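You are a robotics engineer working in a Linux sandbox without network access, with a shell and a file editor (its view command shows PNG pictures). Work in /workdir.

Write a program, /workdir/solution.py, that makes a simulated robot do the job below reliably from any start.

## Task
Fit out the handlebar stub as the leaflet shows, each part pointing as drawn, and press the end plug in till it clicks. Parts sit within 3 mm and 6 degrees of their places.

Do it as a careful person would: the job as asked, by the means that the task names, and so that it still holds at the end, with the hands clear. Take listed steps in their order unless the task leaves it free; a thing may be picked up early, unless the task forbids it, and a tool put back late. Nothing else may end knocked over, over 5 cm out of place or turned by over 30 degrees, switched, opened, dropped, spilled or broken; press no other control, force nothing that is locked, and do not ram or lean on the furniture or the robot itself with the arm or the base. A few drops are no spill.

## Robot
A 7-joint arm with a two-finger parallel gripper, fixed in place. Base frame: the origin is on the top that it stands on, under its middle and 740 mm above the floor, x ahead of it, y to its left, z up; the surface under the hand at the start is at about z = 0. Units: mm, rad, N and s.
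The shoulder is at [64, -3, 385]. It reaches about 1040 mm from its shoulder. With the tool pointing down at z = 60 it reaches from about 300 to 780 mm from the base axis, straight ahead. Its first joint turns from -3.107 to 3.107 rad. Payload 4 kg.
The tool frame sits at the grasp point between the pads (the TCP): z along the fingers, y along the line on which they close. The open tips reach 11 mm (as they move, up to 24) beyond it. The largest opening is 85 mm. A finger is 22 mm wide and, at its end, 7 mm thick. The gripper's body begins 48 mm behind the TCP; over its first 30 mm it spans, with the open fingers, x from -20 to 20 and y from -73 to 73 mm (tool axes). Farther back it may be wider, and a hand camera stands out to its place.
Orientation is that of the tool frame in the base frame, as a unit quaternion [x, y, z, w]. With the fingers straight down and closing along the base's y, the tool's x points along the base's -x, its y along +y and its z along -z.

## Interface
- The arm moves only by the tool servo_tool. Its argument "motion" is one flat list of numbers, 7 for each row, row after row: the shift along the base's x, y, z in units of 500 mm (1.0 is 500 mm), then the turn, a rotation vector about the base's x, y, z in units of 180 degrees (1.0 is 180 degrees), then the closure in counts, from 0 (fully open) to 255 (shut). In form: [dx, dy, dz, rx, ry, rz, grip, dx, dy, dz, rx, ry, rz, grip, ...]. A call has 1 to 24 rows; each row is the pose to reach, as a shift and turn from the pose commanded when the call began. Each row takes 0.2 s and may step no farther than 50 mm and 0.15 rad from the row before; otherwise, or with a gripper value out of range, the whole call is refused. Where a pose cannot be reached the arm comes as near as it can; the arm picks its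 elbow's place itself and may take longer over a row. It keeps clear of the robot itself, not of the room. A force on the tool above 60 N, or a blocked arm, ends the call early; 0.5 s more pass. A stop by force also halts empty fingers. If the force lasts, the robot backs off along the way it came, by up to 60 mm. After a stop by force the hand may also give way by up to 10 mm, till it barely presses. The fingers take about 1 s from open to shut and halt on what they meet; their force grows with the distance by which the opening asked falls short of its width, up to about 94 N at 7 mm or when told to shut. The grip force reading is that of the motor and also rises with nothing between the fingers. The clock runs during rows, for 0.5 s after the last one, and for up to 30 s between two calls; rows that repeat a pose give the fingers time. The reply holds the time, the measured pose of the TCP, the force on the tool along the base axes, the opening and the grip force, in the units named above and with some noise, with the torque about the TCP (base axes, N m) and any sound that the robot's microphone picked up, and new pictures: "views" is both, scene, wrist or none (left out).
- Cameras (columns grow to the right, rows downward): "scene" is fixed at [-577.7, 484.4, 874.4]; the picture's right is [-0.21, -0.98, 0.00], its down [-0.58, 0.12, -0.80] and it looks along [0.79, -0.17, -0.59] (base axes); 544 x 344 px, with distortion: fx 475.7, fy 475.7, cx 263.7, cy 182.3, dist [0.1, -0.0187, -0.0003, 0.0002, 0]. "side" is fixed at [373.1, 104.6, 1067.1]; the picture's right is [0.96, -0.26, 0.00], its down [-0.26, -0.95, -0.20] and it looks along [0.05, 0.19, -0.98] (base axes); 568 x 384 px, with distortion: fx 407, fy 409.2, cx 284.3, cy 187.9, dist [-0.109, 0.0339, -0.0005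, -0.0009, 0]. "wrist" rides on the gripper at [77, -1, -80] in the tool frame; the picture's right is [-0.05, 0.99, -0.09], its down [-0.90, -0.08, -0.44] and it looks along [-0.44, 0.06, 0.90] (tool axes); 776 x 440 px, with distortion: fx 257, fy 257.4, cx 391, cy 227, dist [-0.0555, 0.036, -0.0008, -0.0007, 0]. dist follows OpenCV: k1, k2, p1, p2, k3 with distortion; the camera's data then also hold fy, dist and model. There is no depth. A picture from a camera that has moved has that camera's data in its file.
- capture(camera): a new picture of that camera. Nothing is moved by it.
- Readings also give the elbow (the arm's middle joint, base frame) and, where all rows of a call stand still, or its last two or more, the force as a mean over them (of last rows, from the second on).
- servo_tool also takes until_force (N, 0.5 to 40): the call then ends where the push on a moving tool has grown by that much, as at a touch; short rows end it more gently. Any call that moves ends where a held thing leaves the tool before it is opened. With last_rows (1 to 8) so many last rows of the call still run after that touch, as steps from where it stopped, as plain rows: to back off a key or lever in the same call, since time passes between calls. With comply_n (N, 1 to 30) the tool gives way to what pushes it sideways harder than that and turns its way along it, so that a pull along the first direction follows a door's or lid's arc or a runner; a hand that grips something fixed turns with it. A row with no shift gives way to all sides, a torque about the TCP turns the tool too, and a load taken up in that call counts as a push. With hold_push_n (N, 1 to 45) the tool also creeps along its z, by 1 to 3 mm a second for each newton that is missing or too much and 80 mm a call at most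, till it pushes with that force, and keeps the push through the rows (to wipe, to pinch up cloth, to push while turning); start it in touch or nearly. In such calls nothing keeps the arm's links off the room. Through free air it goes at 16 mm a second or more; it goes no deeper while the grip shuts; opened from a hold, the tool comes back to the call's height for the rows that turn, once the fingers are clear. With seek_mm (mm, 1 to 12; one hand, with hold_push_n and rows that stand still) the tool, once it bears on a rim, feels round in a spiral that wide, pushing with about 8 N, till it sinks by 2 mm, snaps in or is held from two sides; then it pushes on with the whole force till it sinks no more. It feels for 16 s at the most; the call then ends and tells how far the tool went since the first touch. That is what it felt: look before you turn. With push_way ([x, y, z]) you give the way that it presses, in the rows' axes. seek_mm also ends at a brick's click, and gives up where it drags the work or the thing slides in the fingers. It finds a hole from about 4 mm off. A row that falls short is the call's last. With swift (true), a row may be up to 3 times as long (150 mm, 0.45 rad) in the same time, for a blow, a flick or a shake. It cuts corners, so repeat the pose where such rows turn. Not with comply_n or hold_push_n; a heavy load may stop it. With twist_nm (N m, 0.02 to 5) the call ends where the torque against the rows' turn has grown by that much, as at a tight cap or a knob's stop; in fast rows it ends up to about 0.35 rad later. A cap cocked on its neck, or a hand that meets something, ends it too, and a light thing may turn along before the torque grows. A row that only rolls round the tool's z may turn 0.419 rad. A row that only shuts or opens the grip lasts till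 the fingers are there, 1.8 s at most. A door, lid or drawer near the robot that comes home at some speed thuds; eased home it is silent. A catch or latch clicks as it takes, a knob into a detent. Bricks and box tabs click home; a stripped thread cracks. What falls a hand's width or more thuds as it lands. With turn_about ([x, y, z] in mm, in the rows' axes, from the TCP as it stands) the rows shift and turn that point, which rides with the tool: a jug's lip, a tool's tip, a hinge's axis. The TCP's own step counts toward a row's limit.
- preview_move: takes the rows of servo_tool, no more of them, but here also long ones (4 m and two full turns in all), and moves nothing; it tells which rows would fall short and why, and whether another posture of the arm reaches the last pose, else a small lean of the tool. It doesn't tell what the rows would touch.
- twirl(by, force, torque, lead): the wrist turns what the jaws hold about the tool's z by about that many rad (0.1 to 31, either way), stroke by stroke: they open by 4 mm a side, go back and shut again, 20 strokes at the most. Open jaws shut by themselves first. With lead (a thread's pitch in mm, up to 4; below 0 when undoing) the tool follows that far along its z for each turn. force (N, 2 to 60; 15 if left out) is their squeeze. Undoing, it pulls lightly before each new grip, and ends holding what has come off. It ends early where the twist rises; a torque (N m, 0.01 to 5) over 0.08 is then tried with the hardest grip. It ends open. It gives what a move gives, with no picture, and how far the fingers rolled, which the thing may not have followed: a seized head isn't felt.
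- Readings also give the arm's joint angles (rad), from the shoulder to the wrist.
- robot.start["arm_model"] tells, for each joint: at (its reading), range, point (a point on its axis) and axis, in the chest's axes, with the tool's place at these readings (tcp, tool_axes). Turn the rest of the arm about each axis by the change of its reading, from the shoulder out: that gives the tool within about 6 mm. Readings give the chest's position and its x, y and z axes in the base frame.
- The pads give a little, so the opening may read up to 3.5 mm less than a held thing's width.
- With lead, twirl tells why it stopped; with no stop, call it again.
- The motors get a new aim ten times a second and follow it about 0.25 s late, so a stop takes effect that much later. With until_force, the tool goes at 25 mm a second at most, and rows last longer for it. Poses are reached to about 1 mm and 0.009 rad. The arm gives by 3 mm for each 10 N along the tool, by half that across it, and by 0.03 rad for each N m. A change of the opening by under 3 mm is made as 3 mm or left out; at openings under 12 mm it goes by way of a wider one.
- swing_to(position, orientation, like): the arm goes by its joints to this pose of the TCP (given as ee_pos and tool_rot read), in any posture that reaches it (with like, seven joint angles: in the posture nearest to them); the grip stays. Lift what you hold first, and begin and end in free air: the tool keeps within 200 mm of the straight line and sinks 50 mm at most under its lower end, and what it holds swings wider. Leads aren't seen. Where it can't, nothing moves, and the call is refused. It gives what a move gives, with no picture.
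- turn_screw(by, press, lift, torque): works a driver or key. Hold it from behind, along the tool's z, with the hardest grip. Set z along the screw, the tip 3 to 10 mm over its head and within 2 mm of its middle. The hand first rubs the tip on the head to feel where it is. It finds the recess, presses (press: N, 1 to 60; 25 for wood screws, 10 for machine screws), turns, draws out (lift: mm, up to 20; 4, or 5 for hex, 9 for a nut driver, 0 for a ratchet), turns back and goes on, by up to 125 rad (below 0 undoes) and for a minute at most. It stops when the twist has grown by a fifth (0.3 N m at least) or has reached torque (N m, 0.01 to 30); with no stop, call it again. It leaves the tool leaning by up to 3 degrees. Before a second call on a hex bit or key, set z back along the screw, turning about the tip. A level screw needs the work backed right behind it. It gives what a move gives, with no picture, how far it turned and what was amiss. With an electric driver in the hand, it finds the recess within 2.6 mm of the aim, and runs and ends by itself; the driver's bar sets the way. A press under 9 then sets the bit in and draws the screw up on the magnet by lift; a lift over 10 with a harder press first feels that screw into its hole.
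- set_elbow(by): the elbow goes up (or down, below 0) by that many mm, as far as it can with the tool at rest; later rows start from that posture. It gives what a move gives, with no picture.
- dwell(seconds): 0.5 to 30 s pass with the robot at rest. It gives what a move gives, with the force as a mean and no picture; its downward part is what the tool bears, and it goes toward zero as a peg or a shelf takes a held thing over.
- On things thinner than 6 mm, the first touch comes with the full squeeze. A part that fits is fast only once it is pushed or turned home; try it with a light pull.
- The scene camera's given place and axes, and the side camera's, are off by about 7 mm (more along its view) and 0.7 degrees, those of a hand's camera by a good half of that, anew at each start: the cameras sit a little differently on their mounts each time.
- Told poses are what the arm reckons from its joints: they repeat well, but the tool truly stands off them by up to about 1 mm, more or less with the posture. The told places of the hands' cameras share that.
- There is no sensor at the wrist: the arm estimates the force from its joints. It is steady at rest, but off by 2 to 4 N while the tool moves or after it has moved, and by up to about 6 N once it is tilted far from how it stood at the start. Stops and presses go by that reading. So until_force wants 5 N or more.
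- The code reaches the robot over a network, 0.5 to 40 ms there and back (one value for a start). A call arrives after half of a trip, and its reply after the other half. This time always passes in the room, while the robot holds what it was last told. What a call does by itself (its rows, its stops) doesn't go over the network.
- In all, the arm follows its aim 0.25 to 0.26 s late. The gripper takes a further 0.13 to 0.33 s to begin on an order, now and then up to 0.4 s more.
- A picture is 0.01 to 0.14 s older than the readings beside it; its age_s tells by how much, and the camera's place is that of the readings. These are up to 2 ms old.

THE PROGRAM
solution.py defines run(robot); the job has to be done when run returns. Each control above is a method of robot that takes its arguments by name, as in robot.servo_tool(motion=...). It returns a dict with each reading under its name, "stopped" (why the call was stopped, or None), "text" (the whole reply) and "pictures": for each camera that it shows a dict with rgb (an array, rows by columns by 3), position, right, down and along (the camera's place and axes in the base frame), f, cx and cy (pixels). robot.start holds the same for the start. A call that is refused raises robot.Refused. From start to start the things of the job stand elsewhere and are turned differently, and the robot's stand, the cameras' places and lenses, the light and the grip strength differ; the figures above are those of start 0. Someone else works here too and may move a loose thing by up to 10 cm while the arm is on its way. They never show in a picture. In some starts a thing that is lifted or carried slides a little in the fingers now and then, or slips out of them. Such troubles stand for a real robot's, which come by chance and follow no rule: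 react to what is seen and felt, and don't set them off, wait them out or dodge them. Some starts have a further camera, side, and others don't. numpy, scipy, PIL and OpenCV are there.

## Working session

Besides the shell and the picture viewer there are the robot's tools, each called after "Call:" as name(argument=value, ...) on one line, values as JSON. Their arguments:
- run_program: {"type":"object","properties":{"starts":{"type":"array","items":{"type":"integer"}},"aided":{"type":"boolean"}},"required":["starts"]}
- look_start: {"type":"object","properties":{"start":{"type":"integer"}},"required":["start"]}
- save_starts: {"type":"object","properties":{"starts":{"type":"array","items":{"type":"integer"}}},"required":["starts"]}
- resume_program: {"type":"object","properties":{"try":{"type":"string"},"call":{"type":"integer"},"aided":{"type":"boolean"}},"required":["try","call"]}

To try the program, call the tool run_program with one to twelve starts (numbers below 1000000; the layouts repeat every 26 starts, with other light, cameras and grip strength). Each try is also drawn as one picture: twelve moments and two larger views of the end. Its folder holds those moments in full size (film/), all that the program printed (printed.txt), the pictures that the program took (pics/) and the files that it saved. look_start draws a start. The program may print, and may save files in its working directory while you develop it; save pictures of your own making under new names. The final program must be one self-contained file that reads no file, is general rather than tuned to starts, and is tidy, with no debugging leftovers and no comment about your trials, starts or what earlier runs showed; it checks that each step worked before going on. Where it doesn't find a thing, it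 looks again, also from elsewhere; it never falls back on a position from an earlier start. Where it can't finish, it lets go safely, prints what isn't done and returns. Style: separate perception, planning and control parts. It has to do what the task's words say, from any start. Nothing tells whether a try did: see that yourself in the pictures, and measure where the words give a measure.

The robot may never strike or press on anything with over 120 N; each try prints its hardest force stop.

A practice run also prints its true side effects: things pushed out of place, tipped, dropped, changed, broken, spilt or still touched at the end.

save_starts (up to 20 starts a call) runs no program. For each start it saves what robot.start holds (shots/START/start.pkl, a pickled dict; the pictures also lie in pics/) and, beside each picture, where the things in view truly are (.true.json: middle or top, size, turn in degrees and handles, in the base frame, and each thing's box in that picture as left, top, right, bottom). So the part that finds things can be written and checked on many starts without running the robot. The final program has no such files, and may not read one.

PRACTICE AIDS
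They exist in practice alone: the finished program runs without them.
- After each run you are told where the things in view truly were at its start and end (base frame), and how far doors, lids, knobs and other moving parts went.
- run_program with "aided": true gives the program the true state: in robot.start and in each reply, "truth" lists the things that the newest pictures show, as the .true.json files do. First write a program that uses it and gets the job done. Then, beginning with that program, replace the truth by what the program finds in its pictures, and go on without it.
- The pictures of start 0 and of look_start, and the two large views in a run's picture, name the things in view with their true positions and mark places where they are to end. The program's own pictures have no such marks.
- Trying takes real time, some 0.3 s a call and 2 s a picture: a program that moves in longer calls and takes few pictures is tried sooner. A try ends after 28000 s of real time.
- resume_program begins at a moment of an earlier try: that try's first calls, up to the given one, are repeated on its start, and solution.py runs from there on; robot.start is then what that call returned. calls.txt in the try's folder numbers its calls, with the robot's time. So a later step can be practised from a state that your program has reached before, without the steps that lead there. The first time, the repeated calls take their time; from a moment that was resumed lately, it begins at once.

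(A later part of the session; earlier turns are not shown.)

```bash
cd /workdir && cat src/h_plan.py src/m_control.py; cat dev/t11.py; cat dev/d.py; cat dev/u.py
```

```text
# =============================================================================
# Planning
# =============================================================================

def tool_turn(yaw, lean=0.0):
    """The tool pointing down with its camera toward yaw; a lean lowers the camera."""
    return turn(Z * yaw) @ turn(Y * lean) @ np.diag([1.0, -1.0, -1.0])


class Kinematics:
    """The arm's postures with the elbow up."""

    def __init__(self, start):
        model = start["arm_model"]
        chest = Pose(np.transpose(start["chest axes"]), start["chest position"])
        self.known = np.array(model["at"])
        self.limits = np.array(model["range"])
        self.pivots, self.axes = chest(model["point"]), unit(model["axis"]) @ chest.R.T
        self.tool = Pose(Rotation.from_quat(start["tool_rot"]).as_matrix(), chest(model["tcp"]))
        self.stretched, pivots, axes = self.forward(np.zeros(7))
        self.senses = np.sign(axes[:, 1] + axes[:, 2])
        self.shoulder = np.append(pivots[0, :2], pivots[1, 2])
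        self.sideways = pivots[5, 1] - pivots[0, 1]
        self.upper, self.fore, self.hand = np.diff([*pivots[1::2, 2], self.stretched.p[2]])
        self.spans = (abs(self.upper + self.fore * np.exp(1j * (self.limits[3, 1] - 0.04))),
                      self.upper + self.fore - 14)

    def forward(self, joints):
        """The tool's pose, and each joint's pivot and axis."""
        moved, pivots, axes = Pose(), [], []
        for pivot, axis, angle in zip(self.pivots, self.axes, joints - self.known):
            pivots.append(moved(pivot))
            axes.append(moved.R @ axis)
            moved = moved @ Pose().turned(turn(axis * angle), pivot)
        return moved @ self.tool, np.array(pivots), np.array(axes)

    def wrist(self, tool):
        """The wrist's place from the shoulder."""
        return tool((0, 0, -self.hand)) - self.shoulder

    def reaches(self, tool):
        wrist = self.wrist(tool)
        return np.hypot(*wrist[:2]) > 150 and self.spans[0] < np.linalg.norm(wrist) < self.spans[1]

    def drawn_in(self, tool):
        """The tool's pose, drawn toward the robot as far as it takes to reach it."""
        wrist = self.wrist(tool)
        excess = np.hypot(*wrist[:2]) - np.sqrt((self.spans[1] - 1) ** 2 - wrist[2] ** 2)
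        return tool.shifted(-max(excess, 0) * heading(bearing(wrist)))

    def posture(self, tool, near=None):
        """Joint angles for a pose in reach, continuing those of a pose nearby."""
        wrist = self.wrist(tool)
        radius = np.hypot(*wrist[:2])
        out = np.sqrt(radius ** 2 - self.sideways ** 2)
        waist = bearing(wrist) - np.arcsin(self.sideways / radius)
        elbow = np.arccos((out ** 2 + wrist[2] ** 2 - self.upper ** 2 - self.fore ** 2)
                          / (2 * self.upper * self.fore))
        lift = np.arctan2(out, wrist[2]) - np.arctan2(
            self.fore * np.sin(elbow), self.upper + self.fore * np.cos(elbow))
        rest = (turn(Z * waist) @ turn(Y * (lift + elbow))).T @ tool.R @ self.stretched.R.T
        joints = self.senses * [waist, lift, 0, elbow, np.arctan2(rest[1, 2], rest[0, 2]),
                                angle_between(rest[:, 2], Z), np.arctan2(rest[2, 1], -rest[2, 0])]
        near = np.zeros(7) if near is None else near
        if abs(wrap(joints[4] - near[4])) > np.pi / 2 + abs(joints[5]):
            joints[4:] = joints[4] + np.pi, -joints[5], joints[6] + np.pi
        return near + wrap(joints - near)

    def strain(self, joints):
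        """Grows from 0 as joints come near their ends; over 1 they can't make up for it."""
        joints = joints.copy()
        if abs(joints[5]) < 0.25:
            joints[4], joints[6] = 0, joints[4] + joints[6]
        room = np.minimum(joints - self.limits[:, 0], self.limits[:, 1] - joints)
        return max(0, 0.7 - 2 * room[[4, 6]].min(), 1.2 - 6 * room[[0, 1, 5]].min())


@dataclass(frozen=True, eq=False)
class Grasp:
    """The tool's pose in a part's frame. Grasps of one family mount a part alike."""

    tool: Pose
    width: float
    cost: float = 0.0
    family: tuple = ()


def pinching_pose(centre, width, depth, yaw, lean):
    """The tool's pose with the centre in the middle of the pads at its height."""
    side, slope = (1 if lean >= 0 else -1), max(np.tan(abs(lean)), 1e-6)
    far = max(-depth / slope, depth * slope - PAD_WIDTH / np.cos(lean))
    corner = centre - depth * Z - side * (depth * slope + far) / 2 * heading(yaw)
    rotation = tool_turn(yaw, lean)
    return Pose(rotation, corner - rotation @ (side * PAD_WIDTH / 2, 0, finger_reach(width)))


@lru_cache(16)
def grasps_of(kind, scale):
    """All grasps of an upright part, the best first."""
    return sorted((Grasp(pinching_pose(np.multiply(p.centre, scale), p.width * scale,
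                                       (p.depth + 1.5) * scale - 1.5, yaw * DEG, lean * DEG),
                         p.width * scale, p.cost + abs(lean - p.lean) / (50 if lean > 0 else 35),
                         (p, lean, 0 if kind.round else yaw))
                   for p in kind.pinches for yaw in p.yaws for lean in range(-55, 46, 5)),
                  key=lambda grasp: grasp.cost)


@dataclass(eq=False)
class Access:
    """A way for the hand to a body: poses from the grasp up to where the arm may swing."""

    body: Body
    grasp: Grasp
    opening: float
    poses: list
    cost: float
    blockers: list


@dataclass
class Move:
    """Which part to take next and how; it goes on the stub unless it has a new place."""

    part: Part
    picking: Access
    place: Body = None


def cheapest(options):
    return min(filter(None, options), key=lambda option: option.cost, default=None)


class Planner:
    """Chooses grasps and ways for the hand in the scene as it stands."""

    BLOCKED = 4.0

    def __init__(self, scene, hand, kinematics, shunned=()):
        self.scene, self.hand, self.kinematics, self.shunned = scene, hand, kinematics, shunned
        self.heights = ndimage.maximum_filter(scene.relief.heights(scene.bodies()), 3)
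        self.swing_level = scene.tube_top[2] + 70

    def way_up(self, tool, body, straight, aside):
        """Poses from the tool's up to the swing level, or None if some are out of reach."""
        poses = [tool] + ([tool.shifted(aside + 50 * Z)] if aside.any() else [])
        rise = self.swing_level - min(body.corners[:, 2].min(), tool.p[2] - 22)
        high = tool.shifted(aside + rise * Z)
        if not self.kinematics.reaches(high):
            poses.append(tool.shifted(aside + straight * Z))
        poses.append(self.kinematics.drawn_in(high))
        return poses if all(map(self.kinematics.reaches, poses)) else None

    def arm_strain(self, poses):
        """The strain on the way down, and more than 1 if the forearm nears the stub."""
        joints, strain = None, 0
        for share in (0, 0.4, 0.7, 1):
            place = poses[-1].p + share * (poses[0].p - poses[-1].p)
            joints = self.kinematics.posture(Pose(poses[0].R, place), joints)
            strain = max(strain, self.kinematics.strain(joints))
        pivots = self.kinematics.forward(joints)[1]
        forearm = Rod("white", pivots[3], pivots[5], 75)
        return strain + 2 * (forearm.distance(self.scene.tube_top) < 0)

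    def over_relief(self, poses, opening):
        """Whether the hand stays above the top and what isn't modelled on it."""
        for shape, distance in self.hand.pieces(round(opening)):
            if poses[0](shape.corners)[:, 2].min() < self.scene.level + distance - 0.5:
                return False
            for pose in poses:
                points = pose(shape.skin(10))
                if (points[:, 2] < self.heights[self.scene.relief.index(points)]).any():
                    return False
        return True

    def clearance(self, poses, opening, body, carried=None):
        """The spare room between a body and the hand, with what it carries, on its way."""
        shifts = np.vstack([np.linspace(a.p, b.p, 2 + int(np.linalg.norm(b.p - a.p) / 7))
                            for a, b in zip(poses, poses[1:])]) - poses[0].p
        pieces = [(Body(shape, poses[0]), d) for shape, d in self.hand.pieces(round(opening))]
        room = 20.0
        for piece, distance in pieces + ([(carried, None)] if carried else []):
            corners = piece.corners
            low, high = corners.min(0) + shifts.min(0) - 25, corners.max(0) + shifts.max(0) + 25
            points = body.skin[np.all((body.skin > low) & (body.skin < high), 1)]
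            if len(points):
                if piece is carried:
                    distance = min(0, piece.shape.gap(piece.own(points)) - 4)
                passing = shifts[shifts[:, 2] <= points[:, 2].max() - low[2]]
                swept = piece.own((points - passing[:, None]).reshape(-1, 3))
                room = min(room, piece.shape.gap(swept) * piece.scale - distance)
        return room

    def access(self, part, body, grasp, on_stub=False):
        """The best way to a part's body in a grasp, or None."""
        tool = body.pose @ grasp.tool
        if not self.kinematics.reaches(tool) or any(
                np.linalg.norm(tool.gap(pose), axis=1) @ (1 / 40, 1 / 0.4) < 1 for pose in self.shunned):
            return None
        straight = self.scene.tube_top[2] + 30 - body.corners[:, 2].min() if on_stub else 60
        asides = [0 * Z] + ([] if on_stub or tool.R[2, 2] < -0.97 else [-50 * heading(bearing(tool.R[:, 2]))])
        for aside in asides:
            poses = self.way_up(tool, body, straight, aside)
            strain = self.arm_strain(poses) if poses else 2
            if strain <= 1 and self.clearance([tool, tool], grasp.width + 4, body) > 0:
                found = None
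                for spare in (9,) if on_stub else (18, 9):
                    option = Access(body, grasp, grasp.width + spare, poses,
                                    strain + 0.3 * aside.any() + 0.2 * (spare < 18), [])
                    found = cheapest([found, self.checked(option, part, on_stub)])
                    if found and found.cost < option.cost + 0.2 and not found.blockers:
                        break
                if found:
                    return found
        return None

    def checked(self, access, part, on_stub):
        """The access with the cost of tight places and of loose parts in its way, or None."""
        poses, opening, body = access.poses, access.opening, access.body
        if not self.over_relief(poses, opening) or self.clearance(poses, opening, body) < 0:
            return None
        tightest, blockers = 20, []
        others = [p for p in self.scene.parts if p.body and p is not part]
        for fixed in [self.scene.stub, *[p.body for p in others if p.fitted], ROBOT_STAND]:
            room = self.clearance(poses, opening, fixed, None if on_stub else body)
            if room < (0 if on_stub else 2):
                return None
            tightest = tightest if on_stub else min(tightest, room)
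        for other in others:
            if not other.fitted:
                room = self.clearance(poses, opening, other.body, body)
                if room < 2.5 or (on_stub and body.distance(other.body.skin).min() < 3):
                    blockers.append(other)
                else:
                    tightest = min(tightest, room)
        return replace(access, blockers=blockers,
                       cost=access.cost + max(0, 10 - tightest) / 15 + self.BLOCKED * len(blockers))

    def picking(self, part, grasp):
        turned_over = part.body.pose @ Pose(turn(X * np.pi), part.kind.height * part.body.scale * Z)
        poses = [part.body.pose] + [turned_over] * part.kind.reversible
        return cheapest(self.access(part, part.body.at(pose), grasp) for pose in poses
                        if (pose.R @ grasp.tool.R)[2, 2] < -0.4)

    def mounting(self, part, grasp, yaws=None):
        """The best way to bring a part down the stub. A lock ring may slide the last bit."""
        seat, best = self.scene.seat(part), None
        for slide in (0, 15, 30, 45) if part.kind is RING else (0,):
            for yaw in yaws or (ALL_YAWS if part.kind.round else [0]):
                if best is None or best.cost > slide / 40 + 0.25:
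                    body = seat.at(seat.pose @ Pose(turn(Z * yaw), slide * Z))
                    found = self.access(part, body, grasp, on_stub=True)
                    best = cheapest([best, found and replace(found, cost=found.cost + slide / 40)])
        return best

    def roomy_places(self, part):
        """Free places on the top that the arm reaches with ease, the best first."""
        scene, relief = self.scene, self.scene.relief
        free = np.isinf(self.heights)
        for body in scene.bodies(part) + [scene.seat(p) for p in scene.parts] + [ROBOT_STAND]:
            free[relief.index(body.skin)] = False
        radius = np.linalg.norm((relief.places - self.kinematics.shoulder)[..., :2], axis=2)
        room = relief.depth_in(free & relief.nearby)
        score = np.minimum(room, 110 + room / 5) - np.abs(radius - 510) / 4
        peaks = (score == ndimage.maximum_filter(score, 11)) & (room > 45)
        return relief.places[peaks][np.argsort(-score[peaks])[:5]]

    def upright_places(self, part, wanted):
        """Bodies on the top, with the cost of taking the part there in a wanted grasp."""
        shape, scale, found = part.kind.shape, self.scene.stub.scale, []
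        foot = np.append(ball_round(shape.corners)[0][:2], shape.corners[:, 2].min() - 0.3) * scale
        for rank, place in enumerate(self.roomy_places(part)):
            bodies = [Body(shape, Pose(turn(Z * yaw), place) @ Pose(p=-foot), scale)
                      for yaw in ALL_YAWS[::2]]
            ways = [cheapest(self.access(part, body, grasp) for grasp in wanted) for body in bodies]
            ways = [cheapest(ways)] * len(ways) if part.kind.round else ways
            found += [((way.cost if way else self.BLOCKED) + rank / 10, body)
                      for way, body in zip(ways, bodies)]
        return sorted(found, key=lambda option: option[0])

    def setting_down(self, part, grasp, places):
        best = None
        for cost, body in places:
            if best is None or cost < best.cost:
                way = self.access(part, body, grasp)
                if way and not way.blockers:
                    best = cheapest([best, replace(way, cost=way.cost + cost)])
        return best

    def mounting_grasps(self, part):
        """The grasps in which a part can be mounted, each with its way, the best first."""
        ways, found = {}, []
        for grasp in grasps_of(part.kind, self.scene.stub.scale):
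            if all(grasp.cost < other.cost + way.cost + 0.5 for other, way in found):
                if grasp.family not in ways:
                    ways[grasp.family] = self.mounting(part, grasp)
                if ways[grasp.family]:
                    found.append((grasp, ways[grasp.family]))
        return sorted(found, key=lambda option: option[0].cost + option[1].cost)

    def better_places(self, part):
        families = {}
        for grasp, _ in self.mounting_grasps(part):
            families.setdefault(grasp.family, grasp)
        return self.upright_places(part, list(families.values())[:2])

    def shifting(self, part, waiting=()):
        """A move that brings a part to a better place, or first one that is in its way."""
        pickings = []
        for grasp in grasps_of(part.kind, self.scene.stub.scale):
            if sum(way.cost < grasp.cost + 0.2 for way in pickings) < 6:
                way = self.picking(part, grasp)
                if way and not set(way.blockers) & set(waiting):
                    pickings.append(replace(way, cost=way.cost + grasp.cost))
        pickings.sort(key=lambda way: way.cost)
        free = [way for way in pickings if not way.blockers]
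        places = self.better_places(part) if free else []
        options = [(way, self.setting_down(part, way.grasp, places)) for way in free[:8]]
        options = [(way.cost + down.cost, way, down) for way, down in options if down]
        if options:
            _, way, down = min(options, key=lambda option: option[0])
            return Move(part, way, down.body)
        for blocker in dict.fromkeys(p for way in pickings for p in way.blockers):
            move = self.shifting(blocker, (*waiting, part))
            if move:
                return move
        return None

    def next_move(self, part):
        """The move that brings a part nearer to being fitted, or None."""
        options = self.mounting_grasps(part)
        if options and options[0][1].blockers:
            return self.shifting(options[0][1].blockers[0])
        best = None
        for grasp, way in options:
            cost = grasp.cost + way.cost
            if not way.blockers and (best is None or cost < best.cost):
                picking = self.picking(part, grasp)
                if picking and not picking.blockers:
                    best = cheapest([best, replace(picking, cost=picking.cost + cost)])
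        return Move(part, best) if best else self.shifting(part) if options else None


# =============================================================================
# Control
# =============================================================================

class Setback(Exception):
    """A step didn't work; it may be tried again."""


class Arm:
    """Moves the arm and the fingers, and takes the pictures."""

    def __init__(self, robot):
        self.robot, self.reading = robot, robot.start
        self.aim, self.asked_opening = self.pose, self.opening
        self.mount = Mount()
        self.sounds = []

    @property
    def pose(self):
        return Pose(Rotation.from_quat(self.reading["tool_rot"]).as_matrix(),
                    self.reading["ee_pos"])

    @property
    def opening(self):
        return self.reading["grip_width"]

    def swing(self, tool, joints):
        self.reading = self.robot.swing_to(position=tool.p.tolist(), orientation=Rotation.from_matrix(tool.R).as_quat().tolist(), like=joints.tolist())
        self.aim = tool
from d import *
def desc(a):
    R=a.poses[0].R; g=a.grasp
    return f"{g.family[0].centre} lean {g.family[1]} yaw {g.family[2]} open {a.opening:.0f} n{len(a.poses)} cost {a.cost:.2f}"
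for s in (SS if len(sys.argv)<2 else map(int,sys.argv[1:])):
    L,V,c=load(s); t0=time.time()
    stub=find_stub(V[7:8],c); t1=time.time()
    sc=Scene(stub,V); print('==',s,sc.stub.pose.p.round(1),round(bearing(sc.stub.pose.R[:,0])/DEG,1),round(sc.stub.scale,3),[p.kind.name for p in sc.missing],round(t1-t0,1),round(time.time()-t1,1))
    kin=Kinematics(L[0]); hand=Hand(toolpose(L[1]).inverse()@V[0].pose)
    for part in sc.parts:
        for k in range(4):
            t0=time.time(); P=Planner(sc,hand,kin); mv=P.next_move(part)
            if mv is None: print('  ',part.kind.name,'NO PLAN',len(P.mounting_grasps(part))); break
            if mv.place: mv.part.body=mv.place; print('    shift',mv.part.kind.name,desc(mv.picking),mv.place.pose.p.round(),round(time.time()-t0,1))
            else:
                m=P.mounting(part,mv.picking.grasp)
                print('  ',part.kind.name,desc(mv.picking),'slide',round(m.body.pose.p[2]-sc.seat(part).pose.p[2]),round(time.time()-t0,1)); break
        part.body=sc.seat(part); part.fitted=True
import sys; sys.path.insert(0,'/workdir/dev')
from u import *
from sol import *
import time
SS=(0,1,3,4,5,7,9,12,13,17,25,36)
def toolpose(r): return Pose(Rotation.from_quat(r['tool_rot']).as_matrix(),r['ee_pos'])
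def load(s):
    L=pickle.load(open(f'/workdir/runs/008_start{s}/log.pkl','rb')); m=Mount(); V=[]
    for r in L[1:]:
        v=View(r['pictures']['wrist'],m); T=toolpose(r)
        v.hand=Body(Shape(*finger_solids(r['grip_width']),*wrist_solids(T.inverse()@v.told)[:3]),T); V.append(v)
    c=spot_stub_feet([View(p,Mount()) for p in L[0]['pictures'].values()])[0]
    return L,V,c
N={'gear shifter':SHIFTER,'brake lever':LEVER,'brass bell':BELL,'lock ring':RING,'rubber grip':GRIP,'blue bar end':BAR_END,'end plug':PLUG}
def from_truth(shape,t,s,z0):
    c=(shape.corners.min(0)+shape.corners.max(0))/2*s
    R=turn(Z*t['yaw']*DEG); p=np.array(t['centre'])-R@c; p[2]=z0+(14*s if shape is PLUG.shape else 0)
    return Body(shape,Pose(R,p),s)
def overlay(v,bodies,screens=(),n=300,pad=8,pts=None):
    uv=v.project(bodies[0].corners if pts is None else pts); c=(uv.min(0)+uv.max(0))/2; h=min((uv.max(0)-uv.min(0)).max()/2+pad,300); k=n/(2*h); o=c-h
    M=np.array([[k,0,-o[0]*k],[0,k,-o[1]*k]])
    im=cv2.warpAffine((255*(v.rgb/255.)**0.7).astype(np.uint8),M,(n,n),flags=cv2.INTER_CUBIC)
    for b in bodies:
      for O in outlines_of(b,[v],screens):
        for p in (v.project(b.point(O.points))-o)*k: cv2.circle(im,(int(p[0]*16),int(p[1]*16)),10,(0,255,0),-1,cv2.LINE_AA,4)
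    return im

def load28(run='005_start28'):
    L=pickle.load(open(f'/workdir/runs/{run}/log.pkl','rb')); m=Mount(); V=[]
    L=[r for r in L if 'wrist' in r['pictures']]
    for r in L:
        v=View(r['pictures']['wrist'],m); T=toolpose(r)
        v.hand=Body(Shape(*finger_solids(r['grip_width']),*wrist_solids(T.inverse()@v.told)[:3]),T); V.append(v)
    e,B=pickle.load(open('/workdir/dev/cal28b.pkl','rb')); m.error[:]=e
    return L,V,[Body(STUB if n=='stub' else N[n].shape,Pose(R,p),s) for n,R,p,s in B]
def loadcal(s):
    L,V,c=load(s); e,B=pickle.load(open('/workdir/dev/cal.pkl','rb'))[s]; V[0].mount.error[:]=e
    B=[Body(STUB if n=='stub' else N[n].shape,Pose(R,p),k) for n,R,p,k in B]
    if s==12: B[0]=B[0].at(Pose(turn(Z*42.6*DEG),B[0].pose.p))
    return L,V,B
import pickle, json, numpy as np, cv2, glob
def mont(ims,n):
    ims=list(ims)
    while len(ims)%n: ims.append(np.zeros_like(ims[0]))
    return np.vstack([np.hstack(ims[i:i+n]) for i in range(0,len(ims),n)])
def proj(c,P):
    R=np.array([c['right'],c['down'],c['along']]); X=(np.asarray(P,float)-c['position'])@R.T
    x=X[...,0]/X[...,2]; y=X[...,1]/X[...,2]; r=x*x+y*y; k1,k2,p1,p2,k3=c['dist']
    g=1+k1*r+k2*r*r
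    return np.stack([c['f']*(x*g+2*p1*x*y+p2*(r+2*x*x))+c['cx'],c['fy']*(y*g+p1*(r+2*y*y)+2*p2*x*y)+c['cy']],-1)
def show(name,im): cv2.imwrite('/workdir/v/'+name,im[:,:,::-1] if im.ndim==3 else im)
def warp(c,P):
    uv=proj(c,P).astype(np.float32); return cv2.remap(c['rgb'],uv[...,0],uv[...,1],cv2.INTER_CUBIC)
def ray(c,uv):
    K=np.array([[c['f'],0,c['cx']],[0,c['fy'],c['cy']],[0,0,1]])
    n=cv2.undistortPointsIter(np.asarray(uv,float).reshape(-1,1,2),K,np.array(c['dist']),None,None,(3,30,1e-8))[:,0]
    return np.c_[n,np.ones(len(n))]@np.array([c['right'],c['down'],c['along']])
def onz(c,uv,z):
    d=ray(c,uv); return c['position']+d*((z-c['position'][2])/d[:,2])[:,None]
def truth(i):
    T={}
    for f in glob.glob(f'/workdir/shots/{i}/pics/*.true.json'):
        for t in json.load(open(f))['things']: T[(t['name'],tuple(t['centre']))]=t
    return list(T.values())
def start(i): return pickle.load(open(f'/workdir/shots/{i}/start.pkl','rb'))
from scipy.spatial.transform import Rotation as Rot
def plane(c,o,ex,ey,xr,yr,k=2,grid=20,gamma=1):
    xs=np.arange(xr[0],xr[1],1/k); ys=np.arange(yr[0],yr[1],1/k)
    P=np.asarray(o)+xs[None,:,None]*np.asarray(ex)+ys[:,None,None]*np.asarray(ey)
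    im=(255*(warp(c,P)/255.)**gamma).astype(np.uint8); g=im.copy()
    for x in range(int(np.ceil(xr[0]/grid))*grid,xr[1],grid):
        u=int((x-xr[0])*k); cv2.line(g,(u,0),(u,9999),(0,255,255),1); cv2.putText(im,str(x),(u+1,10),0,0.35,(255,255,0)); cv2.putText(g,str(x),(u+1,10),0,0.35,(255,255,0))
    for y in range(int(np.ceil(yr[0]/grid))*grid,yr[1],grid):
        v=int((y-yr[0])*k); cv2.line(g,(0,v),(9999,v),(0,255,255),1); cv2.putText(im,str(y),(0,v-2),0,0.35,(255,255,0)); cv2.putText(g,str(y),(0,v-2),0,0.35,(255,255,0))
    return cv2.addWeighted(im,0.75,g,0.25,0)
```

```bash
cd /workdir && tail -90 solution.py; ls runs | tail -30; ls dev; ls v | tail
```

```text
    def __init__(self, start):
        model = start["arm_model"]
        chest = Pose(np.transpose(start["chest axes"]), start["chest position"])
        self.known = np.array(model["at"])
        self.limits = np.array(model["range"])
        self.pivots, self.axes = chest(model["point"]), unit(model["axis"]) @ chest.R.T
        self.tool = Pose(Rotation.from_quat(start["tool_rot"]).as_matrix(), chest(model["tcp"]))
        self.stretched, pivots, axes = self.forward(np.zeros(7))
        self.senses = np.sign(axes[:, 1] + axes[:, 2])
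        self.shoulder = np.append(pivots[0, :2], pivots[1, 2])
        self.sideways = pivots[5, 1] - pivots[0, 1]
        self.upper, self.fore, self.hand = np.diff([*pivots[1::2, 2], self.stretched.p[2]])

    def forward(self, joints):
        """The tool's pose, and each joint's pivot and axis."""
        moved, pivots, axes = Pose(), [], []
        for pivot, axis, angle in zip(self.pivots, self.axes, joints - self.known):
            pivots.append(moved(pivot))
            axes.append(moved.R @ axis)
            moved = moved @ Pose().turned(turn(axis * angle), pivot)
        return moved @ self.tool, np.array(pivots), np.array(axes)

    def posture(self, tool):
        """Joint angles for the tool's pose, or None if it isn't well within reach."""
        wrist = tool((0, 0, -self.hand)) - self.shoulder
        radius = np.hypot(wrist[0], wrist[1])
        if radius < 130:
            return None
        out = np.sqrt(radius ** 2 - self.sideways ** 2)
        span = np.hypot(out, wrist[2])
        if span > self.upper + self.fore - 14:
            return None
        waist = bearing(wrist) - np.arcsin(self.sideways / radius)
        elbow = np.arccos((span ** 2 - self.upper ** 2 - self.fore ** 2)
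                          / (2 * self.upper * self.fore))
        lift = np.arctan2(out, wrist[2]) - np.arctan2(
            self.fore * np.sin(elbow), self.upper + self.fore * np.cos(elbow))
        rest = (turn(Z * waist) @ turn(Y * (lift + elbow))).T @ tool.R @ self.stretched.R.T
        joints = self.senses * [waist, lift, 0, elbow, np.arctan2(rest[1, 2], rest[0, 2]),
                                angle_between(rest[:, 2], Z), np.arctan2(rest[2, 1], -rest[2, 0])]
        room = np.minimum(joints - self.limits[:, 0], self.limits[:, 1] - joints)
        return joints if room.min() > 0.1 and abs(joints[5]) > 0.2 else None


# =============================================================================
# Control
# =============================================================================

class Setback(Exception):
    """A step didn't work; it may be tried again."""


class Arm:
    """Moves the arm and the fingers, and takes the pictures."""

    def __init__(self, robot):
        self.robot, self.reading = robot, robot.start
        self.aim, self.asked_opening = self.pose, self.opening
        self.mount = Mount()
        self.sounds = []

    @property
    def pose(self):
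        return Pose(Rotation.from_quat(self.reading["tool_rot"]).as_matrix(),
                    self.reading["ee_pos"])

    @property
    def opening(self):
        return self.reading["grip_width"]

    def swing(self, tool, joints):
        self.reading = self.robot.swing_to(position=tool.p.tolist(), orientation=Rotation.from_matrix(tool.R).as_quat().tolist(), like=joints.tolist())
        self.aim = tool
import pickle
def run(robot):
    arm=Arm(robot); kin=Kinematics(robot.start)
    V=[View(p,Mount()) for p in robot.start['pictures'].values()]
    p,sc=spot_stub_feet(V); c=p[0]; b=bearing(c-kin.shoulder)
    sg=np.sign(robot.start['joint angles'][6]); log=[robot.start]
    for a,rad,z,lean in [(a,160,345,-10) for a in (150,90,30,-30,-90,-150)]+[(a,15,265,0) for a in (-120,0,120)]:
        yaw=b+sg*a*DEG
        for r in np.arange(rad,-50,-15):
            t=Pose(tool_turn(yaw,lean*DEG),c+r*heading(yaw)+Z*z); q=kin.posture(t)
            if q is not None: break
        else: print('none',a); continue
        try: arm.swing(t,q)
        except robot.Refused as e: print('ref',a,e); continue
        r=dict(arm.reading); r['pictures']=robot.capture(camera='wrist')['pictures']; log.append(r)
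        if r['stopped'] or np.abs(q-r['joint angles']).max()>0.25: print(a,r['stopped'],q.round(2),r['joint angles'])
    pickle.dump(log,open('log.pkl','wb'))
003_start8
004_start8
005_start28
006_start11
007_start28
008_start0
008_start1
008_start12
008_start13
008_start17
008_start25
008_start3
008_start36
008_start4
008_start5
008_start7
008_start9
cal.pkl
cal28.pkl
cal28b.pkl
d.py
dims.py
leaf.py
lib0.py
m1.py
m2.py
measure.py
sol.py
t1.py
t10.py
t11.py
t2.py
t3.py
t4.py
t5.py
t6.py
t7.py
t8.py
t9.py
u.py
b.jpg
scene0.jpg
scene1.jpg
scene2.jpg
side0.jpg
side1.jpg
side2.jpg
wrist0.jpg
wrist1.jpg
wrist2.jpg
```

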